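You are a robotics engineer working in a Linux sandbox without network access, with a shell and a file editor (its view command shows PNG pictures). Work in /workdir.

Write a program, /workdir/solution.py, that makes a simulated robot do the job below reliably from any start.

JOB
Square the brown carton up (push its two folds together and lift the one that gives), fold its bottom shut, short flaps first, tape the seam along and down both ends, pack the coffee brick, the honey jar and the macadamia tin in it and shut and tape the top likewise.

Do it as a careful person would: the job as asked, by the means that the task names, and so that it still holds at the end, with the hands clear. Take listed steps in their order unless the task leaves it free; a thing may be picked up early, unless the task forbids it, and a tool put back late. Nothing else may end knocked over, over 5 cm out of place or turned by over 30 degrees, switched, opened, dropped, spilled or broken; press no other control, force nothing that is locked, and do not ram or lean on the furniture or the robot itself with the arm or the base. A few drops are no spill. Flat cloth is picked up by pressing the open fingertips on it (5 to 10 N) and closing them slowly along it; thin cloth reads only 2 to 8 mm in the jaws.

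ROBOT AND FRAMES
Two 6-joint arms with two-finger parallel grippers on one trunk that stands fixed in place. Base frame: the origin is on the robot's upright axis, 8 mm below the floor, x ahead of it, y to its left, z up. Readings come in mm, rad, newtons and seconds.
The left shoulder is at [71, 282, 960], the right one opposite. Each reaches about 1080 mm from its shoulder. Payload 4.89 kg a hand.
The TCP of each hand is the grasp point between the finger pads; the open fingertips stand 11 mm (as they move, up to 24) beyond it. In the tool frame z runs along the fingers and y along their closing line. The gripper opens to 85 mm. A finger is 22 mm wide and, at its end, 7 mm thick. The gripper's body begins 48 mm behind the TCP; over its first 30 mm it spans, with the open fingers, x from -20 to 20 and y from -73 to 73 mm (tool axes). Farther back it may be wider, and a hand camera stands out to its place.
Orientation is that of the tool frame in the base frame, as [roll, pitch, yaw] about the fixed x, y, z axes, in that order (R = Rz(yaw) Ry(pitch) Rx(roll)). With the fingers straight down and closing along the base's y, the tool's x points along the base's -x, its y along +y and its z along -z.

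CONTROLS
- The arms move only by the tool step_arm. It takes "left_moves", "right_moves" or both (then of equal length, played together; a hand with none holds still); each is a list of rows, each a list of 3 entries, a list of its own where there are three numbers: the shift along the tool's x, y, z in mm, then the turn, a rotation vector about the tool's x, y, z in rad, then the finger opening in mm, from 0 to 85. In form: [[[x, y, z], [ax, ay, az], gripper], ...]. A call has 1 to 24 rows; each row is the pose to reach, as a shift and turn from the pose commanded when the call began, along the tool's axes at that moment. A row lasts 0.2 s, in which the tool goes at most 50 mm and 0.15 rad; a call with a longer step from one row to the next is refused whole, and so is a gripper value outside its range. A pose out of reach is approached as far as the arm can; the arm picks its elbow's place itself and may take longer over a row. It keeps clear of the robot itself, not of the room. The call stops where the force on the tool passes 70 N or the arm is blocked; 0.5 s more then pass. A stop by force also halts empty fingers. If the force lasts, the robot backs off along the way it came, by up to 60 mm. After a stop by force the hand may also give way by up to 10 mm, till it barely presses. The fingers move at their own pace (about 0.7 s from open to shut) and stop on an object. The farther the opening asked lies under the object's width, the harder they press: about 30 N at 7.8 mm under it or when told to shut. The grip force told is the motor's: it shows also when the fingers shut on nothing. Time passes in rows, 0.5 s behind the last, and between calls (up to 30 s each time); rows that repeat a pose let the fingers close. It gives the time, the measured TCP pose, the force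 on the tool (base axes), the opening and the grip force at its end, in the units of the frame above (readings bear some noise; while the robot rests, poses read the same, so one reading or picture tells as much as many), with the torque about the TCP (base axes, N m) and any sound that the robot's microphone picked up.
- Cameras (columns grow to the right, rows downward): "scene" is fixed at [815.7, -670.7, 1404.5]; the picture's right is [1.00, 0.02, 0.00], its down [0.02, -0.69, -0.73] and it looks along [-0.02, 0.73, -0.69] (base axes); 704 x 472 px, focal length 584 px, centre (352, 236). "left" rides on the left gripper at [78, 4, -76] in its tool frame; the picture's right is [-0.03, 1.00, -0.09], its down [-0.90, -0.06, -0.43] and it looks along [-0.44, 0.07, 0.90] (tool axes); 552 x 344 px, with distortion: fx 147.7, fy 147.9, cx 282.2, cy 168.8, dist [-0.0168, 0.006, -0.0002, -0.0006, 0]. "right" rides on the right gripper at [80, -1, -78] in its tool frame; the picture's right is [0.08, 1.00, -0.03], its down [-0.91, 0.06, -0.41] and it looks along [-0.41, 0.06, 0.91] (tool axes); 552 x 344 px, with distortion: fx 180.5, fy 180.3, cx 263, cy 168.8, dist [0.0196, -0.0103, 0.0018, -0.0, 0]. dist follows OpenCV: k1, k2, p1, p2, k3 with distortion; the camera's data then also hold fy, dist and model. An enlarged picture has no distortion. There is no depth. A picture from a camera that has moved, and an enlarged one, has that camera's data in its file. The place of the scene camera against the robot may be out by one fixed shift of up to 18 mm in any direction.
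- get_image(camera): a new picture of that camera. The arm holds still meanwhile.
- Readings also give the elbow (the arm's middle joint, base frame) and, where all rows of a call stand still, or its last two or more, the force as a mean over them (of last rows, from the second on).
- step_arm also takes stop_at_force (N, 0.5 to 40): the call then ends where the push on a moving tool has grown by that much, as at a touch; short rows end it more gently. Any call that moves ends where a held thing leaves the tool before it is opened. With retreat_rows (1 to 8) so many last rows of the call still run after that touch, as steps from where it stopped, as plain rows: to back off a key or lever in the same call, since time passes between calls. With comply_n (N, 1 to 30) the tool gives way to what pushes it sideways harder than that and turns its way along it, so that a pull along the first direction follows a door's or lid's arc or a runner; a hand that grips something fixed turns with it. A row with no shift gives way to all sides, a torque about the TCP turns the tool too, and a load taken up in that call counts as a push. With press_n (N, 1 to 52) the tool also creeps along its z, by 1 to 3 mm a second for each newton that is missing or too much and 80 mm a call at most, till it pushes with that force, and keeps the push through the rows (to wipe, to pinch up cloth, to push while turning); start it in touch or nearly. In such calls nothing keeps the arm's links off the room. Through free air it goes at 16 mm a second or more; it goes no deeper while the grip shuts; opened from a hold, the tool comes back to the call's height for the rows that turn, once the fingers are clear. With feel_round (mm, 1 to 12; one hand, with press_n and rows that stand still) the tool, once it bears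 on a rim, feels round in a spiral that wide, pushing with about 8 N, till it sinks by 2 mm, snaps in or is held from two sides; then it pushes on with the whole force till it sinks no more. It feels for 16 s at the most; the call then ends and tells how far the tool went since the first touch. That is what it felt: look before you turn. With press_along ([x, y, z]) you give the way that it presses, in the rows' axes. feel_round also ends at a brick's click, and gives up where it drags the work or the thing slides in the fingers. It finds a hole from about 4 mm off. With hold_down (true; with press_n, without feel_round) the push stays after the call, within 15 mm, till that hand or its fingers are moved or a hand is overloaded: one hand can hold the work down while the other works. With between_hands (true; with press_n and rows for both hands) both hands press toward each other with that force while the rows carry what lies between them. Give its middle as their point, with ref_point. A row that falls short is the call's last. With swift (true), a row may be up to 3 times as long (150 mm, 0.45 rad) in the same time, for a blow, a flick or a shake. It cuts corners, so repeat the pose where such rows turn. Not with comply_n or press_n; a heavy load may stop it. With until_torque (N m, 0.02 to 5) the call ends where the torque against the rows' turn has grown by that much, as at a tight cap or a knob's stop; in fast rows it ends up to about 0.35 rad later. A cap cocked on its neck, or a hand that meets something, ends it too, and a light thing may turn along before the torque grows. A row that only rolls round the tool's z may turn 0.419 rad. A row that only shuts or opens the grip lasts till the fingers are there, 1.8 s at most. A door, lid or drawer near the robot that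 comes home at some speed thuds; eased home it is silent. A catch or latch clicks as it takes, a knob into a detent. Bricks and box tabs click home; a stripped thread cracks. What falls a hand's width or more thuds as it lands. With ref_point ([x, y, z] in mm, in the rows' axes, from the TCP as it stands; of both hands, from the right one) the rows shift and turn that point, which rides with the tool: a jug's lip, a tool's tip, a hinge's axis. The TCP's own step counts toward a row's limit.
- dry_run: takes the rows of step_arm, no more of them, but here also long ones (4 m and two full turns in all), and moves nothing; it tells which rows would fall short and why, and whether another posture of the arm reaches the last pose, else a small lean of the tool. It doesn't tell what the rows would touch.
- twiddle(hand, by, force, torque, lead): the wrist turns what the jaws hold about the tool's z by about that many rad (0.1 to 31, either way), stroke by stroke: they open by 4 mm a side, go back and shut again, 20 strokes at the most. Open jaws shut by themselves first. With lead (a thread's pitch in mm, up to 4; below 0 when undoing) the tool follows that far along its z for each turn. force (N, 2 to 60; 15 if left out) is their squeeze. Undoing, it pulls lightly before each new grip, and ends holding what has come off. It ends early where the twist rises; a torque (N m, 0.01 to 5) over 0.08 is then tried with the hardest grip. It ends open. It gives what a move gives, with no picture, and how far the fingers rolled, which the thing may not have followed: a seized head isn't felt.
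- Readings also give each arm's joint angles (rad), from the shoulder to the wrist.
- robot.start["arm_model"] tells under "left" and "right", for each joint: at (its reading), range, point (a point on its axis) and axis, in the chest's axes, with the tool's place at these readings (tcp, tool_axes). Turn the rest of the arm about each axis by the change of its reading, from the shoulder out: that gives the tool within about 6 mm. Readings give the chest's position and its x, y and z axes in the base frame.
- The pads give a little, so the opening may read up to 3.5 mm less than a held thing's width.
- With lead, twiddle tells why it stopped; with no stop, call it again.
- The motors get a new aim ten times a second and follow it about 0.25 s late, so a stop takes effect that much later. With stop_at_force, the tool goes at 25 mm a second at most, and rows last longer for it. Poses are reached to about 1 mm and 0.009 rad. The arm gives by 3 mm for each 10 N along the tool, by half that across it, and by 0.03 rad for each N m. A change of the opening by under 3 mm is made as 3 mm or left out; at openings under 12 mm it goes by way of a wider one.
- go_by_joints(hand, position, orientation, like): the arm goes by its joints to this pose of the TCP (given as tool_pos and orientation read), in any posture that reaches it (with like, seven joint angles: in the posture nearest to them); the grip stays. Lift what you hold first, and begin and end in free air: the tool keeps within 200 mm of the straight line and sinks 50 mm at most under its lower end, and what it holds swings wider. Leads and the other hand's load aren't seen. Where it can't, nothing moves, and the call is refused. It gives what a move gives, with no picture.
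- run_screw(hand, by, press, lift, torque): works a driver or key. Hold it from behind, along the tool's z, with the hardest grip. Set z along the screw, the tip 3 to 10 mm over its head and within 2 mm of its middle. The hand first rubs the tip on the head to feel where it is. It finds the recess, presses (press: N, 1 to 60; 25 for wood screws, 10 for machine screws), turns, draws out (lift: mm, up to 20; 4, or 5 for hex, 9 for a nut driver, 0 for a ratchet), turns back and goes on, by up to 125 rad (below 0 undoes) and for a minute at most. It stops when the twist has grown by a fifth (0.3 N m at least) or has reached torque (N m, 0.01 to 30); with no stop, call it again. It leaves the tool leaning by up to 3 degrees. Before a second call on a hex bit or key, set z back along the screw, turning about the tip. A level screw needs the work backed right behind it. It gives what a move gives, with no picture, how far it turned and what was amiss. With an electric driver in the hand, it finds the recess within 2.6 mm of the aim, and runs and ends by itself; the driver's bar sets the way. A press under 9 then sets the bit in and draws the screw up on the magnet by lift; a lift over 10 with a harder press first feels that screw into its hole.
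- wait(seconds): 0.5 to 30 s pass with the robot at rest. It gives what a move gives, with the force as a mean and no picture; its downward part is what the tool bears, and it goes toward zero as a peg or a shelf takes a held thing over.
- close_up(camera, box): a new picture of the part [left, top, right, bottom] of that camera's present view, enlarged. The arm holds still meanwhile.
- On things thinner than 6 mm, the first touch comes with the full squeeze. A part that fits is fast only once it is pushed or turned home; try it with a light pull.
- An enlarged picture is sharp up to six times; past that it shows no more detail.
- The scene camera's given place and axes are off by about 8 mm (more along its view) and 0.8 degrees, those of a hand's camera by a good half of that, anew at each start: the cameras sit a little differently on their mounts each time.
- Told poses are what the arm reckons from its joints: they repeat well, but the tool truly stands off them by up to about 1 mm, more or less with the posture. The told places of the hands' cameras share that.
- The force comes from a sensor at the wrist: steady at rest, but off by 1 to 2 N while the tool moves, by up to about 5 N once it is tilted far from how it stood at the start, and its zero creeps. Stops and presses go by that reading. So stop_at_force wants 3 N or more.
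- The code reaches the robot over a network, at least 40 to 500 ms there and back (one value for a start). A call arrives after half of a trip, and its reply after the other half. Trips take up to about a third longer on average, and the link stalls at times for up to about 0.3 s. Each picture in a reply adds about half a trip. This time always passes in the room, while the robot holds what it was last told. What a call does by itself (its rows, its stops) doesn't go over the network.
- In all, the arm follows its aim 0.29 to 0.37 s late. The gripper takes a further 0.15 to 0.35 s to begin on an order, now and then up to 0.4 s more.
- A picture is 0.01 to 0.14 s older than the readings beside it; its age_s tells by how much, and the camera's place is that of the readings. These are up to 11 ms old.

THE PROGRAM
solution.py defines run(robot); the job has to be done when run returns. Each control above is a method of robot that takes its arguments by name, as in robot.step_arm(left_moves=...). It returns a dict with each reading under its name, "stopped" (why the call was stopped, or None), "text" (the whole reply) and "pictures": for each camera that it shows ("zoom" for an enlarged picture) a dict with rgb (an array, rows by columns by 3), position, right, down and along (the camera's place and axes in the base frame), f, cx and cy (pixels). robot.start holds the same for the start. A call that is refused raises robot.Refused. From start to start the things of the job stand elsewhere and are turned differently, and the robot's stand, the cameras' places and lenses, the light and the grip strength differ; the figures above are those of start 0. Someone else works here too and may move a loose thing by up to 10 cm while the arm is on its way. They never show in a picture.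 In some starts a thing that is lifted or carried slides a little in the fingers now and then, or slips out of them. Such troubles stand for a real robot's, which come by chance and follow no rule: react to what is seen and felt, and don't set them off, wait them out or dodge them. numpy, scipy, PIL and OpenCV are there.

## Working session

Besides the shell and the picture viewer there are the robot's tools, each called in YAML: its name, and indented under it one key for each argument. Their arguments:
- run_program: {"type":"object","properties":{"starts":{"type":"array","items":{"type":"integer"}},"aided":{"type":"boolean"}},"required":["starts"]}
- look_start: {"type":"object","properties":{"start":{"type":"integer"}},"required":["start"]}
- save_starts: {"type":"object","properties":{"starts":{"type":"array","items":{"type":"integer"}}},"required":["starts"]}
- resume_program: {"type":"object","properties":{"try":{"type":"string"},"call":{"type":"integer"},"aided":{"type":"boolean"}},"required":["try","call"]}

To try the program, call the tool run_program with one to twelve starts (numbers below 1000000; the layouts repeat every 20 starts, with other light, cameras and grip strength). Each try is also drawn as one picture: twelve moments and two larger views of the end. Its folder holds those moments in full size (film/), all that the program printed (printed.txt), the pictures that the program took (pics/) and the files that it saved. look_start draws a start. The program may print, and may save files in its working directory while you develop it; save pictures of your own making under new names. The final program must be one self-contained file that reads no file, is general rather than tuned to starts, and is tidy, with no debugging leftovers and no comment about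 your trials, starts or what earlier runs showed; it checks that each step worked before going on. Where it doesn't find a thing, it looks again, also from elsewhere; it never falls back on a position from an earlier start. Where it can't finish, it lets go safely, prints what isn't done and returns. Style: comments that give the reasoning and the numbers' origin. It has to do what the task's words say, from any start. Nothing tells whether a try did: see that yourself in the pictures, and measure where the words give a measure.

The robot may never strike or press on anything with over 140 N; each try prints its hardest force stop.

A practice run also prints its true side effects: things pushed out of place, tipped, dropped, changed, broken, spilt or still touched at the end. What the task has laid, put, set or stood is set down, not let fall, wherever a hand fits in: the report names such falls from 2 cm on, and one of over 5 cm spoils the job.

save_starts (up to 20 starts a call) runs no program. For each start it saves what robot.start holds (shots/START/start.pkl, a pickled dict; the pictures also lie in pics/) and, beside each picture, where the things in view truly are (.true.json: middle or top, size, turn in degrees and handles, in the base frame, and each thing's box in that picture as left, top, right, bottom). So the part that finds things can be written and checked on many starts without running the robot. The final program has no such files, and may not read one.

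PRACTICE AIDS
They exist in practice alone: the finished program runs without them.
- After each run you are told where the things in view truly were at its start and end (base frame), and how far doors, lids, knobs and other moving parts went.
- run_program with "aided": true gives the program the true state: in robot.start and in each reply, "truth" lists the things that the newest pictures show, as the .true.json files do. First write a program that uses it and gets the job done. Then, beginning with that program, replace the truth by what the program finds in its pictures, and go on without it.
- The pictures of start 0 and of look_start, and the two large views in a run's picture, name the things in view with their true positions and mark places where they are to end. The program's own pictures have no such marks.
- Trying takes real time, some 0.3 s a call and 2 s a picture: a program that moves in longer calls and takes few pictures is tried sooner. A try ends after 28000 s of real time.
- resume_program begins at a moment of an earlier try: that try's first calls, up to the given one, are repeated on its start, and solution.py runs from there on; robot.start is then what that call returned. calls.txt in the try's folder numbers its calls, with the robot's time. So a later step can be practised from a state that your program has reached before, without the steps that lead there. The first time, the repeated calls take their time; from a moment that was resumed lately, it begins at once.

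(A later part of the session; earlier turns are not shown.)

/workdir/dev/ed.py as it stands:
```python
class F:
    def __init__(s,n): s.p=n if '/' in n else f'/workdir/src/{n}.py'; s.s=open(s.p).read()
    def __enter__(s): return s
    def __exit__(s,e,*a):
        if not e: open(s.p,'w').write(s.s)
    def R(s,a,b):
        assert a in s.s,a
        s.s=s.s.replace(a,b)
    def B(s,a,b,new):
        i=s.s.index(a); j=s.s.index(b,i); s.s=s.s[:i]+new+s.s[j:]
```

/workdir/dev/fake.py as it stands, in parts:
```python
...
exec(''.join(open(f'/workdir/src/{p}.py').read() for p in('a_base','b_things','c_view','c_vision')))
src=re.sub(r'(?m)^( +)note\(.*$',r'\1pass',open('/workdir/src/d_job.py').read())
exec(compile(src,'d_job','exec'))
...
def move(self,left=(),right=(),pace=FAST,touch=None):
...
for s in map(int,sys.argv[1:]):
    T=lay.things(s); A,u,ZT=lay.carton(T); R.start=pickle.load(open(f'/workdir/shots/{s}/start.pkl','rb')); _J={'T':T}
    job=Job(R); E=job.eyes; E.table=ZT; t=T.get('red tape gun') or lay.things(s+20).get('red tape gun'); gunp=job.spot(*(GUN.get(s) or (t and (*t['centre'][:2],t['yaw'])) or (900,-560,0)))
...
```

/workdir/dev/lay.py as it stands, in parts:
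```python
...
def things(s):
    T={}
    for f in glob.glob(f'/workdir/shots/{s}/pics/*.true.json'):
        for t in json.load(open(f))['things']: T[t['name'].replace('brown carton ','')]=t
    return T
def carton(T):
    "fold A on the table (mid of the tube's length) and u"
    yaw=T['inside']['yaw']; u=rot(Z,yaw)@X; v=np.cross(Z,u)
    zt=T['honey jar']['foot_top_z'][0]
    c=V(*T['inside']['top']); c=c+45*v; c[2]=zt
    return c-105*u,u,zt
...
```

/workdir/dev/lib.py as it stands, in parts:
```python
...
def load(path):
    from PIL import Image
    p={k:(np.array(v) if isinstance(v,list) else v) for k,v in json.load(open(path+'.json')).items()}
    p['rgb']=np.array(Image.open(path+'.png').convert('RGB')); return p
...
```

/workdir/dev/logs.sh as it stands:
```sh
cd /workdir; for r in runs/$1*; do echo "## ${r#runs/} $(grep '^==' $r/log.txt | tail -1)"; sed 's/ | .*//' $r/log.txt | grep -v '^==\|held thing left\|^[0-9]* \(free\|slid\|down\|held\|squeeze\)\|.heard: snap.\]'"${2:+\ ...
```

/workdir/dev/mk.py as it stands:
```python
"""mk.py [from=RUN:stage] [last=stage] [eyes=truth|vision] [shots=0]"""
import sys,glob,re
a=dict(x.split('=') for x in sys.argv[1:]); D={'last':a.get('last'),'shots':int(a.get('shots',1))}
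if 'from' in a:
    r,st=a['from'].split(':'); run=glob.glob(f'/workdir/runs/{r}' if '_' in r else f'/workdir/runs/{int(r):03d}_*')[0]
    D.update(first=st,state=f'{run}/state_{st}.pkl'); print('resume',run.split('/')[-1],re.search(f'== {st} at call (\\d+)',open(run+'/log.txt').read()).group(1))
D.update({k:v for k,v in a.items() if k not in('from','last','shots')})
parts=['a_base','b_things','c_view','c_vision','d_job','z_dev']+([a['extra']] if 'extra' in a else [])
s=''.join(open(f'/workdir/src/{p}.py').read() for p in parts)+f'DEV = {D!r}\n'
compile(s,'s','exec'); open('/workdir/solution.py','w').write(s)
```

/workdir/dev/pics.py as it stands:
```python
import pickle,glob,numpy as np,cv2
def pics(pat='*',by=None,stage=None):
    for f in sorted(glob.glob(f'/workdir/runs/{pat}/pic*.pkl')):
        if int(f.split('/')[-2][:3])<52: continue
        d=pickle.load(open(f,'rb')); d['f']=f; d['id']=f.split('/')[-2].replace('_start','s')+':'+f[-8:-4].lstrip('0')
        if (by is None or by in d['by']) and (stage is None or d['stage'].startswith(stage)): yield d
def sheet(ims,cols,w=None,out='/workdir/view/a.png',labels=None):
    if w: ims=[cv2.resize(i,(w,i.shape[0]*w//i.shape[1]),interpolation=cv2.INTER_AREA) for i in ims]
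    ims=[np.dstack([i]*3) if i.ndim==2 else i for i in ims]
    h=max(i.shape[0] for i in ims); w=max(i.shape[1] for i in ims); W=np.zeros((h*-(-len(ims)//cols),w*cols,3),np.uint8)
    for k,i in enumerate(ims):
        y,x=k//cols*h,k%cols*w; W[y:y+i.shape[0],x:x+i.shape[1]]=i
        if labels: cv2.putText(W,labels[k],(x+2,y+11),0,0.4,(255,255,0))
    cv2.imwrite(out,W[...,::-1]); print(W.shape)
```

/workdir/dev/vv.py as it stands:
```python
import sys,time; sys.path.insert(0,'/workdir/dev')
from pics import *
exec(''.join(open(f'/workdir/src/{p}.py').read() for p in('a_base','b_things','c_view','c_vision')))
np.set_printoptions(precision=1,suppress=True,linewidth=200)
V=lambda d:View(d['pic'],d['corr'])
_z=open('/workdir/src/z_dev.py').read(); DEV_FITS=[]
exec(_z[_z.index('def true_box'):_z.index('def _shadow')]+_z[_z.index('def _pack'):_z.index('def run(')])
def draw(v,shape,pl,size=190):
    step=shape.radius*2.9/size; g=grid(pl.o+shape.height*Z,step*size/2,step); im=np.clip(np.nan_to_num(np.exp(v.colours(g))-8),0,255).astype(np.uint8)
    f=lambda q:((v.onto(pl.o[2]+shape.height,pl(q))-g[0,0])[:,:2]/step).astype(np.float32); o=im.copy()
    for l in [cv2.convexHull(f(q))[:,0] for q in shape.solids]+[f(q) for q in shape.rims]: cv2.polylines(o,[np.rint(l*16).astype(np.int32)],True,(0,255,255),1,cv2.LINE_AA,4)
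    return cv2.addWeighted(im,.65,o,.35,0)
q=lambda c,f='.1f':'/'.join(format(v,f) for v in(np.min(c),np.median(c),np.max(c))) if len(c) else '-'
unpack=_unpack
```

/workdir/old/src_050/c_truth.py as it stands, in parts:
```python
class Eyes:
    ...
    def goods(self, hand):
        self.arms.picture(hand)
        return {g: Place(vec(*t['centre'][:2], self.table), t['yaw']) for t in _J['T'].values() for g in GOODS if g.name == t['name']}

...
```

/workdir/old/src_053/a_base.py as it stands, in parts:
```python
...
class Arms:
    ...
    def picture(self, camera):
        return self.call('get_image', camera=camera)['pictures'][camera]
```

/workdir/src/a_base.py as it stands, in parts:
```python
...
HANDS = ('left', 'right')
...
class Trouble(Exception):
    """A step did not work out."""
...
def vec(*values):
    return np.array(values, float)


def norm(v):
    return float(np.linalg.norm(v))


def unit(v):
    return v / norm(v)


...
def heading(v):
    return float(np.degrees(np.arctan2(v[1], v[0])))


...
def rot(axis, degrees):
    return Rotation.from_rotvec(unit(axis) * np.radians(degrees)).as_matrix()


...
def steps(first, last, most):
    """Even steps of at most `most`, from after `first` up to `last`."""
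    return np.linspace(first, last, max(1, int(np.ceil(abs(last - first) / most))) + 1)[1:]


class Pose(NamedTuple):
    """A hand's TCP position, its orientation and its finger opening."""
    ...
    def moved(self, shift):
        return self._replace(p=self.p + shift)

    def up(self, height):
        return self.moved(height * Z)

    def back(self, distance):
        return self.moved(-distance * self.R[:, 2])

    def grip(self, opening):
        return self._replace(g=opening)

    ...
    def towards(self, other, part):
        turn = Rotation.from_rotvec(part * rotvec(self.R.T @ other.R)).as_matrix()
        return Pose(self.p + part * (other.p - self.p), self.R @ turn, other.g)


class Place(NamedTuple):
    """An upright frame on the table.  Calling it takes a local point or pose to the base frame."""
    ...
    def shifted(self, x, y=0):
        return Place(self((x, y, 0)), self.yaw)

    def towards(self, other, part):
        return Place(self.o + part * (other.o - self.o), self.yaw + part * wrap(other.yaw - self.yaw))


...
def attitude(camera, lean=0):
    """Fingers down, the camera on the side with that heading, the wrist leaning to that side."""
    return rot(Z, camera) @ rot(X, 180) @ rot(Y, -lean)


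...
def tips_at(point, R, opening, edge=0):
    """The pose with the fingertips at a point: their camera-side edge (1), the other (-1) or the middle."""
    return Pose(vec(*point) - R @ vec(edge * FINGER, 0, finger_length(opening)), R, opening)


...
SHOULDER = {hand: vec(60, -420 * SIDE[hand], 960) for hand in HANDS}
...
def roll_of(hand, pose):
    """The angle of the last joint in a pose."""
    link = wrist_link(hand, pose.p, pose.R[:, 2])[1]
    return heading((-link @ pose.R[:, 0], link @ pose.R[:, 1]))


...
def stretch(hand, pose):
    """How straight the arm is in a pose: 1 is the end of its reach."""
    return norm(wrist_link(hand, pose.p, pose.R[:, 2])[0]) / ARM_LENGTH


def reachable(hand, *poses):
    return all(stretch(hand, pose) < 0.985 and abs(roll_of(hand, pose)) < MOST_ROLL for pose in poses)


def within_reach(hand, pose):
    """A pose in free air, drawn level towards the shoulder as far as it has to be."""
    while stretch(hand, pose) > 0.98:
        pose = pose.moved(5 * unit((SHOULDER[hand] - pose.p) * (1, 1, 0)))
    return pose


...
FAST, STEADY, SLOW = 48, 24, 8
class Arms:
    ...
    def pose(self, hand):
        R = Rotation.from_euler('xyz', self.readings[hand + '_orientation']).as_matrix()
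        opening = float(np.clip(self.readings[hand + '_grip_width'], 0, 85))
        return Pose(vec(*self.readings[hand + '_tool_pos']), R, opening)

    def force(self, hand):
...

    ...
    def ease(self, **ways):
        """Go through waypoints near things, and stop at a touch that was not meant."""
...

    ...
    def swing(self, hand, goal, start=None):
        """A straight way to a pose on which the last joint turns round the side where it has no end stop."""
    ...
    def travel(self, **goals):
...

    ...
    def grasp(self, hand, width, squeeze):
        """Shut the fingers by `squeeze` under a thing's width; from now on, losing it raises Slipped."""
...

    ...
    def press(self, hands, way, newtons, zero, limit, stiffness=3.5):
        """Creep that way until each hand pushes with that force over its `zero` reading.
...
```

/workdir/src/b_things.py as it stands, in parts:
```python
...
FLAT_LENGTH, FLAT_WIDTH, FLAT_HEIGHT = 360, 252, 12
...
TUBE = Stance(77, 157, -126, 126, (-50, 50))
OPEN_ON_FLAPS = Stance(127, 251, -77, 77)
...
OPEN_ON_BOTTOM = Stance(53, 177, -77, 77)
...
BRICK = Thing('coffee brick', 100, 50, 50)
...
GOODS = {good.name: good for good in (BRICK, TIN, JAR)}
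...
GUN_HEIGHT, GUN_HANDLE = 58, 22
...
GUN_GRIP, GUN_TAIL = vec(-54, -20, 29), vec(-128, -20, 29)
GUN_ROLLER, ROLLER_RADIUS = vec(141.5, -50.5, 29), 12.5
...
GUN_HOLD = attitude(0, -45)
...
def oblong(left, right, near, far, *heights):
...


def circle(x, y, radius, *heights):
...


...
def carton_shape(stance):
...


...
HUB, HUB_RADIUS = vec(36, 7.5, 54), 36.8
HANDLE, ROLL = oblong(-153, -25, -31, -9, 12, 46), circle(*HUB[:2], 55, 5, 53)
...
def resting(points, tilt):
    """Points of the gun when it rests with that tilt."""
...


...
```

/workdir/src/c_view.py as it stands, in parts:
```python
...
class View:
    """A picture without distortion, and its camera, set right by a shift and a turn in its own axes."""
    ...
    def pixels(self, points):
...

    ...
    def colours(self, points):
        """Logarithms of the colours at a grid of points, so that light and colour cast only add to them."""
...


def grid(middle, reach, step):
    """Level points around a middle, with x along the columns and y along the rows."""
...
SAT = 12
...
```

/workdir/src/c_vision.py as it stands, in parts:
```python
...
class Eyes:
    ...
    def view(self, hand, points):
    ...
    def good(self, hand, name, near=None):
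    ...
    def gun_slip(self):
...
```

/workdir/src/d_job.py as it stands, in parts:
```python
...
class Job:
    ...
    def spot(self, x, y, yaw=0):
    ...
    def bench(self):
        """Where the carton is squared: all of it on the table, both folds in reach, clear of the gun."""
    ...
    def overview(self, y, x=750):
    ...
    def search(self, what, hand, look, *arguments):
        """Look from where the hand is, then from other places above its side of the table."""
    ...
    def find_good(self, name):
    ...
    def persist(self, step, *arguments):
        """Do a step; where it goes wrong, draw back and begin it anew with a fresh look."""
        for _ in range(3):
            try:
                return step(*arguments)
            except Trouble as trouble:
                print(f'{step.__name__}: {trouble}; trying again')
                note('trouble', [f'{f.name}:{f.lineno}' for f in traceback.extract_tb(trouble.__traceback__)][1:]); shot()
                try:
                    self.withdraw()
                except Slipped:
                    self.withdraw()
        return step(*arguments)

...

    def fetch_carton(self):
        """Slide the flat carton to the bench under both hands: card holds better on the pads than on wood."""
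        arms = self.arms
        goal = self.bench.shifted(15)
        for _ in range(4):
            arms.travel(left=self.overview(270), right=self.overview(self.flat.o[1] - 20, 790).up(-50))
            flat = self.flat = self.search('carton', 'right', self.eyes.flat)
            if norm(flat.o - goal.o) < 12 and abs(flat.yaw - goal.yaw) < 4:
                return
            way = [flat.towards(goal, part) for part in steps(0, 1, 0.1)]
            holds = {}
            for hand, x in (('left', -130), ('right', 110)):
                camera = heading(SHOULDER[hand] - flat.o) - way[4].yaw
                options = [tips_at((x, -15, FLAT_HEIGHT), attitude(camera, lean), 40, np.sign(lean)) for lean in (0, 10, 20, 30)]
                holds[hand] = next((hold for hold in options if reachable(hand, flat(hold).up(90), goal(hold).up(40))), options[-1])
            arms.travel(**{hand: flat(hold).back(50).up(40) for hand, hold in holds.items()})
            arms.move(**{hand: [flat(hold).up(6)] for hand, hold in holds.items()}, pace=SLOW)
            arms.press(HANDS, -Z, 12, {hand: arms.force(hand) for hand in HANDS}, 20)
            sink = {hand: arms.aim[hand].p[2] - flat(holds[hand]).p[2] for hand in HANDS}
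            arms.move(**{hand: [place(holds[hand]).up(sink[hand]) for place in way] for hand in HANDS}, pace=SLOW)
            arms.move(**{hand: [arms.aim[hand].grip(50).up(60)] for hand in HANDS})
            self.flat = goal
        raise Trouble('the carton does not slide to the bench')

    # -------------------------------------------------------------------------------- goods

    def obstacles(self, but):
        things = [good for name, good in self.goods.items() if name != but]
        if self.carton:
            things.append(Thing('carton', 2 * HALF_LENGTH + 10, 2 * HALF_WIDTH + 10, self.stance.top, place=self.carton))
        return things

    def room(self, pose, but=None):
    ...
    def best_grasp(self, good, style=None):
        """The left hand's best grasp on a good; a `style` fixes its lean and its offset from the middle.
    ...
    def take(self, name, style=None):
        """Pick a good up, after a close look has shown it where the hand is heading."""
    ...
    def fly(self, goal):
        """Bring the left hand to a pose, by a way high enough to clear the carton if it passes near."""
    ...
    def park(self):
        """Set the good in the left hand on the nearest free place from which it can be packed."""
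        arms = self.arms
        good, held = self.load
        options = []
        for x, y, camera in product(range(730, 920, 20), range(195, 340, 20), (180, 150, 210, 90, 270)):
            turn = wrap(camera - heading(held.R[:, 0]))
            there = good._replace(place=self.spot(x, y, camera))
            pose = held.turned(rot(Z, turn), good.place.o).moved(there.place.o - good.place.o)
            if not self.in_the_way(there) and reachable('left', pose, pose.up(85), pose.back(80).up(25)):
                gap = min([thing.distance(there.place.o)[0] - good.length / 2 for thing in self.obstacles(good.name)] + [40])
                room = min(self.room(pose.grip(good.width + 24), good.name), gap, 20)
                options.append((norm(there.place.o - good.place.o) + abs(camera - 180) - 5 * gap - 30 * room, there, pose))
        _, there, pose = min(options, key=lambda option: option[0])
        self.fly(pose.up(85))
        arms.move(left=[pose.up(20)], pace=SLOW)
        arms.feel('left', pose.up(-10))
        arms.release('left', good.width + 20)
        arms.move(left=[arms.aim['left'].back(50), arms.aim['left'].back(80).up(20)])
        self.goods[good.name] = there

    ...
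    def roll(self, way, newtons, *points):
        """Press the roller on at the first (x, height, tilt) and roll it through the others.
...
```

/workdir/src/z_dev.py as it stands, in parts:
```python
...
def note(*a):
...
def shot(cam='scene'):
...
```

```bash
cd /workdir && cat > dev/fov.py <<'E'
import sys; sys.path.insert(0,'/workdir/dev')
from vv import *
cams=[]
for s in range(40):
    S=pickle.load(open(f'/workdir/shots/{s}/start.pkl','rb'))
    for h in HANDS:
        v=View(S['pictures'][h]); R=Rotation.from_euler('xyz',S[h+'_orientation']).as_matrix(); p=vec(*S[h+'_tool_pos'])
        cams.append(((v.p-p)@R,R.T@v.R,v.centre,v.picture['f']))
def part(pose,pts,F=270):
    out=[]
    for p,R,c,f in cams:
        s=((pts-pose.p)@pose.R-p)@R; px=c+(F or f)*s[:,:2]/s[:,2:]
        out.append(np.mean((px>0).all(1)&(px<(552,344)).all(1)))
    return f'{min(out):.2f}/{np.median(out):.2f}'
def rim(P): return np.vstack([np.linspace(a,b,12) for a,b in zip(P,np.roll(P,1,0))])
if __name__=='__main__':
    print('pitch',q([heading((R[2,2],-R[0,2])) for _,R,_,_ in cams]),'cy',q([c[1] for _,_,c,_ in cams]),'p',np.ptp([p for p,*_ in cams],axis=0))
    print('hub',part(Pose(0*Z,np.eye(3),0),(circle(*HUB[:2],HUB_RADIUS,HUB[2])-GUN_GRIP)@GUN_HOLD))
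    g=Pose(GUN_GRIP,GUN_HOLD,55).back(80); print('gun near',part(g,ROLL[30:]),part(g,rim(HANDLE[4:])))
    for yaw in(-92,-57):
      near=Place(vec(800,-40,0),yaw)
      for st in(TUBE,OPEN_ON_FLAPS,OPEN_ON_BOTTOM):
        print(yaw,st.top,[part(Pose(near((x,y,min(st.top+200,430))),attitude((yaw-100)/2,l),85),near(rim(carton_shape(st).rims[0]))) for x,y,l in((120,-110,10),(110,50,10),(0,-30,0),(60,-70,5),(150,-20,15))])
      print('taped',part(Pose(near((0,-30,380)),attitude((yaw-100)/2,0),85),near(grid(180*Z,96,6).reshape(-1,3))))
    print('pack',part(Pose(vec(270,-20,400),attitude(0,22),85),rim(carton_shape(OPEN_ON_BOTTOM).rims[0])))
    P=rim(oblong(-100,100,-70,70,66))
    for x,c,l in((25,180,12),(-45,0,-15),(-40,-30,-15),(-20,180,0)):
        ps=Pose(vec(x,0,290),attitude(c,l),85); W=Place(vec(790,-55,740),-92)(ps); print('inside',x,c,l,part(ps,P),stretch('left',W),roll_of('left',W),(ps.p+ps.R@vec(78,0,-76)))
E
python3 dev/fov.py; cat > /tmp/b.py <<'E'
import sys; sys.path.insert(0,'/workdir/dev')
from vv import *
import lay
src=re.sub(r'(?m)^( +)note\(.*$',r'\1pass',open('/workdir/src/d_job.py').read()); exec(src)
class R: pass
for s in range(20):
    T=lay.things(s); A,u,ZT=lay.carton(T); R.start=pickle.load(open(f'/workdir/shots/{s}/start.pkl','rb')); job=Job(R); job.eyes.table=ZT
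    job.goods={n:GOODS[n]._replace(place=job.spot(*T[n]['centre'][:2],T[n]['yaw'])) for n in GOODS}; o=[]
    for n,g in job.goods.items():
        p=job.best_grasp(g); Rl=g.place.R.T@p.R
        o.append(f"{n.split()[1]}({g.place.o[0]:.0f},{g.place.o[1]:.0f}) t{np.degrees(np.arccos(-Rl[2,2])):.0f}"+(f" SW{np.degrees(np.arcsin(Rl[2,1])):.0f}" if abs(Rl[2,1])>.01 else '')+(' ASK' if p.g==85 else ''))
    print(s,*o)
E
python3 /tmp/b.py
```

```text
pitch 20.6/25.3/30.5 cy 161.6/171.2/181.8 p [10.9 14.8 10.9]
hub 0.50/0.73
gun near 0.53/0.80 0.62/0.71
-92 157 ['1.00/1.00', '1.00/1.00', '0.69/0.96', '1.00/1.00', '1.00/1.00']
-92 251 ['1.00/1.00', '1.00/1.00', '0.69/1.00', '1.00/1.00', '1.00/1.00']
-92 177 ['1.00/1.00', '1.00/1.00', '0.69/1.00', '1.00/1.00', '1.00/1.00']
taped 0.96/1.00
-57 157 ['1.00/1.00', '0.92/1.00', '0.81/0.91', '1.00/1.00', '1.00/1.00']
-57 251 ['1.00/1.00', '1.00/1.00', '0.81/0.96', '1.00/1.00', '1.00/1.00']
-57 177 ['1.00/1.00', '1.00/1.00', '0.81/0.96', '1.00/1.00', '1.00/1.00']
taped 0.97/1.00
pack 1.00/1.00
inside 25 180 12 0.54/0.60 0.9859822921471004 68.95944753039466 [-67.1   0.  348.1]
inside -45 0 -15 1.00/1.00 0.941705604511912 -105.7117128868051 [ 10.7   0.  383.6]
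inside -40 -30 -15 0.96/1.00 0.9870987364049395 -75.03325340540276 [  8.2 -27.8 383.6]
inside -20 180 0 1.00/1.00 0.9945889180731581 69.04484277626136 [-98.   0. 366.]
0 brick(751,225) t0 tin(791,84) t0 jar(999,219) t20
1 brick(865,186) t0 tin(683,143) t0 jar(874,291) t0
2 brick(982,121) t30 tin(825,204) tnan jar(755,301) t0
3 brick(1037,107) t36 SW-17 ASK tin(850,164) t0 jar(850,18) t0
4 brick(953,181) t10 tin(861,304) t0 jar(748,138) t0
5 brick(933,181) t10 tin(779,184) t0 jar(774,53) t0
6 brick(839,-98) t10 tin(862,92) t0 jar(672,-31) t0
7 brick(913,44) t20 tin(770,51) t0 jar(696,-78) tnan
8 brick(840,13) t0 tin(739,168) tnan jar(685,43) t0
9 brick(1003,125) t40 tin(802,78) t0 jar(801,-45) t0
10 brick(763,131) t0 tin(715,-101) t0 jar(832,236) t0
11 brick(837,145) t0 tin(984,182) t10 jar(736,98) t0
12 brick(800,-57) t0 tin(926,-14) t20 jar(754,122) t0
13 brick(953,42) t30 tin(808,29) t0 jar(845,182) t0
14 brick(965,106) t20 tin(788,129) tnan jar(836,44) t0
15 brick(948,333) t0 tin(690,325) t0 jar(823,227) t0
16 brick(1018,64) t36 SW17 tin(715,173) t0 jar(888,73) t10
17 brick(956,-23) t30 tin(772,186) t0 jar(705,13) t0
18 brick(809,165) t0 tin(937,145) t10 jar(671,242) t0
19 brick(838,93) t0 tin(746,201) t0 jar(811,-26) t0/tmp/b.py:11: RuntimeWarning: invalid value encountered in arccos
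  o.append(f"{n.split()[1]}({g.place.o[0]:.0f},{g.place.o[1]:.0f}) t{np.degrees(np.arccos(-Rl[2,2])):.0f}"+(f" SW{np.degrees(np.arcsin(Rl[2,1])):.0f}" if abs(Rl[2,1])>.01 else '')+(' ASK' if p.g==85 else ''))
```

```bash
cd /workdir && cat > /tmp/e.py <<'E'
from ed import F
with F('d_job') as f:
    f.B('    def best_grasp(self','    def take(self','''    def best_grasp(self, good, style=None):
        """The left hand's best grasp on a good; a `style` fixes its lean and its offset from the middle."""
        leans, offset = ([style[0]], style[1]) if style else ((0, 10, 20, 30, -10, -20, -30, -40, -50), 0)
        best, least = None, np.inf
        for lean, camera in product(leans, range(0, 360, 15 if good.round else 180)):
            point = max(35, good.round * (good.height - 14)) * Z - offset * rot(Z, camera) @ X
            pose = good.place(Pose(point, attitude(camera, lean), good.width + 24))
            cost = abs(lean) + abs(roll_of('left', pose)) / 20
            if cost < least and reachable('left', pose, pose.back(80).up(20)):
                room = self.room(pose, good.name)
                cost += 5 * max(0, 15 - room)
                if room > (8 if style else 2) and cost < least:
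                    best, least = pose, cost
        return best

    def drag(self, hand, top, shift, opening, newtons):
        """Slide a thing over the table under the fingertips, which press on that point of its top."""
        arms = self.arms
        holds = [tips_at(top, attitude(heading(SHOULDER[hand] - top), lean), opening, np.sign(lean)) for lean in (0, 15, 30, 45)]
        hold = next((hold for hold in holds if reachable(hand, hold, hold.back(50).up(20))), None)
        if not hold:
            raise Trouble(f'a thing is out of the {hand} hand\\'s reach')
        self.fly(within_reach(hand, hold.back(50).up(120)), hand)
        arms.move(**{hand: [hold.back(50).up(20)]})
        arms.ease(**{hand: [hold.up(8)]})
        arms.press([hand], -Z, newtons, {hand: arms.force(hand)}, 30)
        there = arms.aim[hand].moved(shift)
        arms.move(**{hand: [there]}, pace=SLOW)
        arms.move(**{hand: [there.grip(opening + 10).up(80)]})
        note('dragged'); shot()

    def drag_good(self, good):
        """Slide a good by the shortest clear way to where it can be grasped, with 20 mm to spare."""
        for distance, direction in product(range(40, 180, 20), range(0, 360, 15)):
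            way = rot(Z, direction) @ X
            path = [good._replace(place=Place(good.place.o + far * way, good.place.yaw)) for far in steps(0, distance, 20)]
            x, y, _ = path[-1].place.o
            clear = min(map(self.gap, path)) > min(10, self.gap(good))
            if x > PARKING_X[0] and y < PARKING_Y[-1] and clear and all(map(self.best_grasp, path[-2:])):
                behind = good.place.o + good.height * Z - 8 * way  # so that it does not tip forward
                return self.drag('left', behind, distance * way, 20, 8)
        raise Trouble(f'the {good.name} cannot be grasped where it is')

''')
    f.R('''    def room(self, pose, but=None):''','''    def gap(self, good):
        """The least gap between a good and what stands around it."""
        x, y = good.length / 2, good.width / 2
        outline = circle(0, 0, y, 0) if good.round else np.clip(circle(0, 0, x + y, 0), (-x, -y, 0), (x, y, 0))
        return min([thing.distance(good.place(outline)).min() for thing in self.obstacles(good.name)], default=99)

    def room(self, pose, but=None):''')
    f.B('    def fly(self','    def park(self','''    def fly(self, goal, hand='left'):
        """Bring a hand to a pose, by a way high enough to clear the carton if it passes near."""
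        arms = self.arms
        here = arms.aim[hand]
        way = arms.swing(hand, goal)
        if self.carton and min(norm((pose.p - self.carton.o)[:2]) for pose in [here] + way) < 260:
            level = self.eyes.table + self.stance.top + 70
            way = [pose.up(max(0, level - pose.p[2])) for pose in [here.grip(goal.g)] + way] + [goal]
        arms.move(**{hand: [within_reach(hand, pose) for pose in way[:-1]] + [goal]})

''')
    f.R("product(range(730, 920, 20), range(195, 340, 20), (180","product(PARKING_X, PARKING_Y, (180")
    f.R("gives 14 N\n","gives 14 N\nPARKING_X, PARKING_Y = range(730, 920, 20), range(195, 340, 20)  # on the table, left of the work, in easy reach\n")
    f.R('''        self.find_good(name)
        self.take(name)
''','''        if not self.best_grasp(self.find_good(name)):
            self.drag_good(self.goods[name])
            self.fly(self.overview(190))
            self.find_good(name)
        self.take(name)
''')
    f.R("Pose(vec(25, 0, 290), attitude(180, 12), 85)))","Pose(vec(-45, 0, 290), attitude(0, -15), 85)))  # the camera is over its middle")
    f.B('''        """Slide the gun under the fingertips''','    def right_gun','''        """Slide the gun by its roll towards the free table before the right shoulder."""
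        top = place((30, 0, max(GUN_HEIGHT, resting(ROLL, tilt)[:, 2].max())))
        self.drag('right', top, 110 * unit((self.spot(780, -430).o - top) * (1, 1, 0)), 20, 14)

''')
E
PYTHONPATH=dev python3 /tmp/e.py; cat > /tmp/a.py <<'E'
import sys; sys.path.insert(0,'/workdir/dev')
from fov import *
H=(circle(*HUB[:2],HUB_RADIUS,HUB[2])-GUN_GRIP)@GUN_HOLD
for F in (None,200,230,250): print(F,'hub',part(Pose(0*Z,np.eye(3),0),H,F))
for b,u in((80,0),(100,0),(100,20),(100,40),(120,0),(130,-20),(100,-20),(150,0)):
    g=Pose(GUN_GRIP,GUN_HOLD,55).back(b).up(u); print(b,u,'gun near',part(g,ROLL[30:]),part(g,circle(*HUB[:2],HUB_RADIUS,HUB[2])),part(g,rim(HANDLE[4:])))
E
python3 /tmp/a.py; cat dev/rt.py | cut -c1-250
```

```text
None hub 0.70/1.00
200 hub 0.87/1.00
230 hub 0.63/1.00
250 hub 0.57/0.83
80 0 gun near 0.53/0.80 0.57/1.00 0.62/0.71
100 0 gun near 0.57/0.83 0.57/1.00 0.71/1.00
100 20 gun near 0.70/1.00 0.77/1.00 0.71/1.00
100 40 gun near 0.90/1.00 1.00/1.00 0.71/1.00
120 0 gun near 0.57/0.87 0.57/1.00 1.00/1.00
130 -20 gun near 0.43/0.67 0.37/0.75 1.00/1.00
100 -20 gun near 0.43/0.63 0.37/0.68 0.69/1.00
150 0 gun near 0.57/1.00 0.57/1.00 1.00/1.00
from vv import *
for d in pics(sys.argv[1],by='gun_slip'):
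    H=Pose(*d['pose']['right']); r=gun_slip(V(d),H)
    t=[t for t in d['truth'] or [] if 'gun' in t['name']]; R=H.R@GUN_HOLD.T; o=''
    if t:
        c=(vec(*t[0]['centre'])-H.p)@R+GUN_GRIP; h=(vec(*t[0]['handles'][0])-H.p)@R+GUN_GRIP; o=(c-(0,0,29),h,t[0]['tilt'],round(H.g,1))
    print(d['id'],r,*o)
```

```bash
cd /workdir && cat > /tmp/e.py <<'E'
from ed import F
with F('c_view') as f:
    f.R('''    red = np.nan_to_num(view.colours(points)[..., 0])
    gaps = np.minimum(cv2.morphologyEx(red, cv2''','''    red = view.colours(points)[..., 0]
    gaps = np.minimum(cv2.morphologyEx(np.nan_to_num(red), cv2''')
    f.R('''    darkest = cv2.Laplacian(red, -1, ksize=9)[spokes[..., 1], spokes[..., 0]].argmax(axis=0)
    columns, rows, _ = spokes[darkest, range(len(darkest))].T
''','''    darkness = cv2.Laplacian(red, -1, ksize=9)[spokes[..., 1], spokes[..., 0]]
    seen = np.flatnonzero(np.isfinite(darkness).all(axis=0))  # a narrow lens shows only a part of the hub
    if len(seen) < 10:
        return None
    columns, rows, _ = spokes[darkness[:, seen].argmax(axis=0), seen].T
''')
    f.R('SAT = 12\n','')
    f.R('+ SAT\n','+ 12  # half length at 3.5 times the grain\n')
with F('d_job') as f:
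    f.R("arms.travel(right=grasp.back(80))","arms.travel(right=within_reach('right', grasp.back(110).up(45)))")
E
PYTHONPATH=dev python3 /tmp/e.py; cat > /tmp/a.py <<'E'
import sys; sys.path.insert(0,'/workdir/dev')
from vv import *
E={0.35:[],0.5:[]}
for k,d in enumerate(pics('062*',by='gun_slip')):
    if k%2: continue
    H=Pose(*d['pose']['right']); v=V(d); r=gun_slip(v,H)
    px=v.pixels(H.p+(circle(*HUB[:2],HUB_RADIUS,HUB[2])-GUN_GRIP)@GUN_HOLD@H.R.T)
    for c in E:
        cut=int(max(0,np.quantile(px[:,1],c))); p=dict(d['pic']); p['rgb']=p['rgb'][cut:]; p['cy']-=cut
        r2=gun_slip(View(p,d['corr']),H)
        f=lambda s:s[:3]+rot(Y,s[3])@(GUN_ROLLER-GUN_GRIP)
        E[c].append(np.full(3,np.nan) if r2 is None or r is None else f(r2)-f(r))
for c,e in E.items(): e=np.array(e); print(c,len(e),np.isnan(e[:,0]).sum(),np.nanmax(np.abs(e),axis=0),np.nanstd(e,axis=0))
E
python3 /tmp/a.py; python3 dev/mk.py from=062_start3:pack last=pack
```

```text
0.35 25 0 [1.  0.2 1.6] [0.2 0.1 0.4]
0.5 25 0 [1.  0.2 3.2] [0.3 0.1 0.8]
resume 062_start3 332
```

resume_program:
  try: "062_start3"
  call: 332
  aided: true

```text
start 3: the program ran to its end; ended at 722 s after 74 calls; force stops 0; side effects: none; picture: runs/063_start3/film.png
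truly, at the start (base frame, mm): brown carton middle [818.0, -220.0, 735.0], turned -81.0 degrees; coffee brick middle [1037.0, 107.0, 758.0], turned 65.0 degrees; brown carton inside top [774.0, -227.0, 812.0], turned -81.0 degrees; honey jar middle [850.0, 18.0, 766.0], turned 121.0 degrees; macadamia tin middle [850.0, 164.0, 762.0], turned -151.0 degrees; brown carton left bottom flap middle [730.0, -204.0, 742.0], turned to 0.0 degrees (shut 90.0, open 0.0); brown carton front bottom flap middle [731.0, -234.0, 735.0], turned to 0.0 degrees (shut 90.0, open 0.0); brown carton back bottom flap middle [755.0, -382.0, 744.0], turned to 0.0 degrees (shut 90.0, open 0.0); brown carton right bottom flap middle [763.0, -411.0, 738.0], turned to -0.0 degrees (shut 90.0, open 0.0); brown carton left wall middle [814.0, -190.0, 742.0], turned to 2.0 degrees (shut 90.0, open 0.0); brown carton back wall middle [842.0, -368.0, 744.0], turned to 178.0 degrees (shut 90.0, open 0.0)
truly, at the end (base frame, mm): brown carton middle [867.0, -58.0, 786.0], turned -92.0 degrees; coffee brick middle [1037.0, 107.0, 758.0], turned 65.0 degrees; brown carton inside top [791.0, -54.0, 741.0], turned -92.0 degrees; honey jar middle [750.0, 235.0, 766.0], turned 136.0 degrees; macadamia tin middle [890.0, 215.0, 762.0], turned -136.0 degrees; brown carton left top flap middle [795.0, 51.0, 871.0], turned to 1.5 degrees (shut 90.0, open 0.0); brown carton right top flap middle [786.0, -160.0, 871.0], turned to 1.5 degrees (shut 90.0, open 0.0); brown carton back top flap middle [715.0, -51.0, 875.0], turned to 1.2 degrees (shut 90.0, open 0.0); brown carton left wall middle [795.0, 52.0, 786.0], turned to 89.9 degrees (shut 90.0, open 0.0); brown carton front top flap middle [867.0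, -58.0, 875.0], turned to 0.5 degrees (shut 90.0, open 0.0); brown carton back wall middle [714.0, -51.0, 786.0], turned to 90.1 degrees (shut 90.0, open 0.0); brown carton left bottom flap middle [793.0, 14.0, 739.0], turned to 89.9 degrees (shut 90.0, open 0.0); brown carton right wall middle [786.0, -161.0, 786.0], turned to 89.9 degrees (shut 90.0, open 0.0); brown carton back bottom flap middle [752.0, -53.0, 735.0], turned to 90.2 degrees (shut 90.0, open 0.0); brown carton front bottom flap middle [829.0, -56.0, 735.0], turned to 90.2 degrees (shut 90.0, open 0.0)
truly, parts that move: brown carton left bottom flap turns from 90 (shut) to 0 (open) degrees: 0 at the start, 0 to 90 on the way, 89.9 at the end; brown carton front bottom flap turns from 90 (shut) to 0 (open) degrees: 0 at the start, 0 to 90.3 on the way, 90.2 at the end; brown carton back bottom flap turns from 90 (shut) to 0 (open) degrees: 0 at the start, -0.3 to 90.3 on the way, 90.2 at the end; brown carton right bottom flap turns from 90 (shut) to 0 (open) degrees: -0 at the start, -0 to 90 on the way, 89.9 at the end; brown carton left wall turns from 90 (shut) to 0 (open) degrees: 2 at the start, 2 to 135 on the way, 89.9 at the end; brown carton back wall turns from 90 (shut) to 0 (open) degrees: 178 at the start, 45 to 178 on the way, 90.1 at the end; brown carton left top flap turns from 90 (shut) to 0 (open) degrees: 0 at the start, 0 to 2.7 on the way, 1.5 at the end; brown carton front top flap turns from 90 (shut) to 0 (open) degrees: 0 at the start, -0.2 to 2 on the way, 0.5 at the end
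```

```bash
cd /workdir && sh dev/logs.sh 063; cat > /tmp/b.py <<'E'
import sys; sys.path.insert(0,'/workdir/dev')
from vv import *
src=re.sub(r'(?m)^( +)note\(.*$',r'\1pass',open('/workdir/src/d_job.py').read()); exec(src)
class R: start=pickle.load(open(f'/workdir/shots/3/start.pkl','rb'))
job=Job(R); S=unpack(pickle.load(open('/workdir/runs/062_start3/state_pack.pkl','rb'))); job.__dict__.update(S['job']); job.eyes.table=S['eyes']['table']
g=job.goods[BRICK.name]
for y in range(260,20,-20):
    print(y,*[f"{'*' if job.best_grasp(t:=g._replace(place=job.spot(x,y,65))) else ' '}{job.gap(t):4.0f}" for x in range(880,1050,20)])
E
python3 /tmp/b.py
```

```text
## 063_start3 == pack at call 332 t=616.7
pack_good: the coffee brick cannot be grasped where it is; trying again;345 trouble pack_good:1233 put_aside:1076 drag_good:1014;pack_good: the coffee brick cannot be grasped where it is; trying again;365 trouble pack_good:1233 put_aside:1076 drag_good:1014;pack_good: the coffee brick cannot be grasped where it is; trying again;385 trouble pack_good:1233 put_aside:1076 drag_good:1014;FAIL Trouble('the coffee brick cannot be grasped where it is') ['pack:1210', 'persist:876', 'pack_good:1233', 'put_aside:1076', 'drag_good:1014'];406 fail;

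260 * -24 * -20 * -19 * -16 *   1 *  20    40    59    79
240   -20 *  -4 * -19 * -16 *   0    20    39    59    79
220 * -12 *  -9   -22    -9     9    27    45    64    83
200 *  -5   -18   -17    -1    18    35    54    72    90
180 * -12   -23   -10     8    26    44    62    80    98
160 * -23 * -19    -2    16    34    52    71    89   107
140 *  -5 *  -7 *   7    25    43    61    79    97   115
120 *  11 *  13    21    35    49    66    84   103   122
100 *   0 *   1    10    21    40    59    79    99   119
80 *   0     0     0    18    38    58    78    98   118
60     0     0     0    19    39    59    79    99   119
40     0     0     0    20    40    60    80   100   120
```

```bash
cd /workdir && cat > /tmp/e.py <<'E'
from ed import F
with F('d_job') as f:
    f.B('    def fetch_carton(self','    # -------------------------------------------------------------------------------- goods','''    def drag(self, start, goal, newtons, **spots):
        """Slide a thing under fingertips that press on spots of its top: it holds better on the pads than on wood.

        Each wrist leans towards its shoulder as far as the reach asks for.
        """
        arms = self.arms
        way, holds = [start.towards(goal, part) for part in steps(0, 1, 0.1)], {}
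        for hand, spot in spots.items():
            camera = heading(SHOULDER[hand] - start.o) - way[4].yaw
            for lean in range(0, 51, 10):
                hold = holds[hand] = tips_at(spot, attitude(camera, lean), 38, np.sign(lean))
                if reachable(hand, start(hold), start(hold).back(50).up(40), goal(hold).up(40)):
                    break
            else:
                raise Trouble(f"a thing is out of the {hand} hand's reach")
        self.fly(**{hand: start(hold).back(50).up(40) for hand, hold in holds.items()})
        arms.move(**{hand: [start(hold).up(8)] for hand, hold in holds.items()}, pace=SLOW)
        arms.press(holds, -Z, newtons, {hand: arms.force(hand) for hand in holds}, 30)
        sunk = {hand: hold.up(arms.aim[hand].p[2] - start(hold).p[2]) for hand, hold in holds.items()}
        arms.move(**{hand: [place(hold) for place in way] for hand, hold in sunk.items()}, pace=SLOW)
        arms.move(**{hand: [within_reach(hand, goal(hold).grip(50).up(60))] for hand, hold in holds.items()})
        note('dragged', start, goal)

    def fetch_carton(self):
        goal = self.bench.shifted(15)
        for _ in range(4):
            self.arms.travel(left=self.overview(270), right=self.overview(self.flat.o[1] - 20, 790).up(-50))
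            flat = self.flat = self.search('carton', 'right', self.eyes.flat)
            if norm(flat.o - goal.o) < 12 and abs(flat.yaw - goal.yaw) < 4:
                return
            self.drag(flat, goal, 12, left=(-130, -15, FLAT_HEIGHT), right=(110, -15, FLAT_HEIGHT))
            self.flat = goal
        raise Trouble('the carton does not slide to the bench')

''')
    f.B('    def drag(self, hand','    def take(self','''    def drag_good(self, good):
        """Slide and turn a good by the shortest clear way to where it can be grasped, and a third further."""
        for distance, turn, direction in product(range(60, 180, 20), (0, 25, -25, 50, -50), range(0, 360, 15)):
            way = rot(Z, direction) @ X
            goal = Place(good.place(distance * way), good.place.yaw + turn)
            path = [good._replace(place=good.place.towards(goal, part)) for part in steps(0, 1, 0.17)]
            x, y, _ = goal.o
            clear = min(map(self.gap, path)) > min(15, self.gap(good))
            if PARKING_X[0] < x < 1000 and y < PARKING_Y[-1] and clear and all(map(self.best_grasp, path[3:])):
                # The fingers press behind its middle, so that it does not tip forward.
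                return self.drag(good.place, goal, 8, left=good.height * Z - 6 * way)
        raise Trouble(f'the {good.name} cannot be grasped where it is')

''')
    f.B('    def fly(self','    def park(self','''    def fly(self, **goals):
        """Bring the hands to poses, by ways high enough to clear the carton if they pass near."""
        ways = {}
        for hand, goal in goals.items():
            here, way = self.arms.aim[hand], self.arms.swing(hand, goal)
            if self.carton and min(norm((pose.p - self.carton.o)[:2]) for pose in [here] + way) < 260:
                level = self.eyes.table + self.stance.top + 70
                way = [pose.up(max(0, level - pose.p[2])) for pose in [here.grip(goal.g)] + way] + [goal]
            ways[hand] = [within_reach(hand, pose) for pose in way[:-1]] + [goal]
        self.arms.move(**ways)

''')
    import re
    f.s=re.sub(r'self\.fly\((?!\*)','self.fly(left=',f.s)
    f.R('''        if not self.best_grasp(self.find_good(name)):
            self.drag_good(self.goods[name])
            self.fly(left=self.overview(190))
            self.find_good(name)
''','''        for _ in range(3):
            if self.best_grasp(self.find_good(name)):
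                break
            self.drag_good(self.goods[name])
            self.fly(left=self.overview(190))
''')
    f.B('''        top = place((30, 0, max(GUN''','    def right_gun','''        goal = Place(place.o + 110 * unit(self.spot(760, -430).o - place.o), place.yaw)
        self.drag(place, goal, 14, right=(30, 0, max(GUN_HEIGHT, resting(ROLL, tilt)[:, 2].max())))

''')
    f.R("gap = min([thing.distance(there.place.o)[0] - good.length / 2 for thing in self.obstacles(good.name)] + [40])","gap = min(self.gap(there), 45)")
E
PYTHONPATH=dev python3 /tmp/e.py; cat >> /tmp/b.py <<'E'
job.drag=lambda *a,**k:print(a,k)
job.drag_good(g)
for t in range(-60,61,15):
    print(t,*[f"{np.degrees(np.arccos(-p.R[2,2]*.99999)):3.0f}" if (p:=job.best_grasp(g._replace(place=job.spot(x,107+(1037-x)*.3,65+t)))) else '  -' for x in range(940,1050,20)])
E
python3 /tmp/b.py | tail -10; python3 dev/mk.py from=062_start3:pack last=pack
```

```text
(Place(o=array([1034.9,  105.7,  733.6]), yaw=np.float64(66.0)), Place(o=array([999.7, 154.2, 733.6]), yaw=np.float64(16.0)), 8) {'left': array([-3. , -5.2, 50. ])}
-60  10  10  20  30  30  40
-45  10  10  20  30  40   -
-30  10  20  30   -   -   -
-15  20   -   -   -   -   -
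0   -   -   -   -   -   -
15   -   -   -   -   -   -
30  20  30  50   -   -   -
45  10  20  30  40   -   -
60  10  10  20  30  40  50
resume 062_start3 332
```

resume_program:
  try: "062_start3"
  call: 332
  aided: true

```text
start 3: the program ran to its end; ended at 903 s after 149 calls; force stops 0; side effects: none; picture: runs/064_start3/film.png
truly, at the start (base frame, mm): brown carton middle [818.0, -220.0, 735.0], turned -81.0 degrees; coffee brick middle [1037.0, 107.0, 758.0], turned 65.0 degrees; brown carton inside top [774.0, -227.0, 812.0], turned -81.0 degrees; honey jar middle [850.0, 18.0, 766.0], turned 121.0 degrees; macadamia tin middle [850.0, 164.0, 762.0], turned -151.0 degrees; brown carton left bottom flap middle [730.0, -204.0, 742.0], turned to 0.0 degrees (shut 90.0, open 0.0); brown carton front bottom flap middle [731.0, -234.0, 735.0], turned to 0.0 degrees (shut 90.0, open 0.0); brown carton back bottom flap middle [755.0, -382.0, 744.0], turned to 0.0 degrees (shut 90.0, open 0.0); brown carton right bottom flap middle [763.0, -411.0, 738.0], turned to -0.0 degrees (shut 90.0, open 0.0); brown carton left wall middle [814.0, -190.0, 742.0], turned to 2.0 degrees (shut 90.0, open 0.0); brown carton back wall middle [842.0, -368.0, 744.0], turned to 178.0 degrees (shut 90.0, open 0.0)
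truly, at the end (base frame, mm): brown carton middle [867.0, -57.0, 786.0], turned -92.0 degrees; coffee brick middle [799.0, -58.0, 766.0], turned 146.0 degrees; brown carton inside top [790.0, -54.0, 741.0], turned -92.0 degrees; honey jar middle [776.0, -119.0, 774.0], turned 14.0 degrees; macadamia tin middle [807.0, 8.0, 770.0], turned -108.0 degrees; brown carton left top flap middle [794.0, 51.0, 871.0], turned to 1.5 degrees (shut 90.0, open 0.0); brown carton right top flap middle [786.0, -160.0, 871.0], turned to 1.5 degrees (shut 90.0, open 0.0); brown carton left wall middle [794.0, 52.0, 786.0], turned to 89.9 degrees (shut 90.0, open 0.0); brown carton back top flap middle [714.0, -51.0, 875.0], turned to 0.5 degrees (shut 90.0, open 0.0); brown carton right wall middle [786.0, -161.0, 786.0], turned to 89.9 degrees (shut 90.0, open 0.0); brown carton front top flap middle [867.0, -57.0, 875.0], turned to 0.5 degrees (shut 90.0, open 0.0); brown carton left bottom flap middle [793.0, 14.0, 739.0], turned to 89.8 degrees (shut 90.0, open 0.0); brown carton back wall middle [713.0, -51.0, 786.0], turned to 90.1 degrees (shut 90.0, open 0.0); brown carton right bottom flap middle [787.0, -123.0, 739.0], turned to 89.8 degrees (shut 90.0, open 0.0)
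truly, parts that move: brown carton left bottom flap turns from 90 (shut) to 0 (open) degrees: 0 at the start, 0 to 89.9 on the way, 89.8 at the end; brown carton front bottom flap turns from 90 (shut) to 0 (open) degrees: 0 at the start, 0 to 90.2 on the way, 90.2 at the end; brown carton back bottom flap turns from 90 (shut) to 0 (open) degrees: 0 at the start, 0 to 90.2 on the way, 90.2 at the end; brown carton right bottom flap turns from 90 (shut) to 0 (open) degrees: -0 at the start, -0 to 89.9 on the way, 89.8 at the end; brown carton left wall turns from 90 (shut) to 0 (open) degrees: 2 at the start, 2 to 89.9 on the way, 89.9 at the end; brown carton back wall turns from 90 (shut) to 0 (open) degrees: 178 at the start, 90.1 to 178 on the way, 90.1 at the end; brown carton left top flap turns from 90 (shut) to 0 (open) degrees: 1.5 at the start, 1.5 to 1.5 on the way, 1.5 at the end; brown carton back top flap turns from 90 (shut) to 0 (open) degrees: 1.2 at the start, 0.5 to 1.2 on the way, 0.5 at the end
```

```bash
cd /workdir && sh dev/logs.sh 064
```

```text
## 064_start3 == fold_flaps2 at call 481 t=902.7
357 dragged (1035,106,66) (1000,154,16);392 packed 7.7 [ 2.8 6.9 32.4];pack_good: the left hand is empty; trying again;409 trouble pack_good:1231 take:1036 move:263 check_holds:288; see[430] tin None true (854,224,-135) 0.1 0.1 0.1; see[441] box177 (792,-58,-93) true (790,-52,-91) 0.52;451 packed -1.1 [-63.5 12.6 36.4];480 packed -0.1 [ 64.5 -14. 40.4];
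```

```bash
cd /workdir && python3 dev/mk.py
```

```text
(no output)
```

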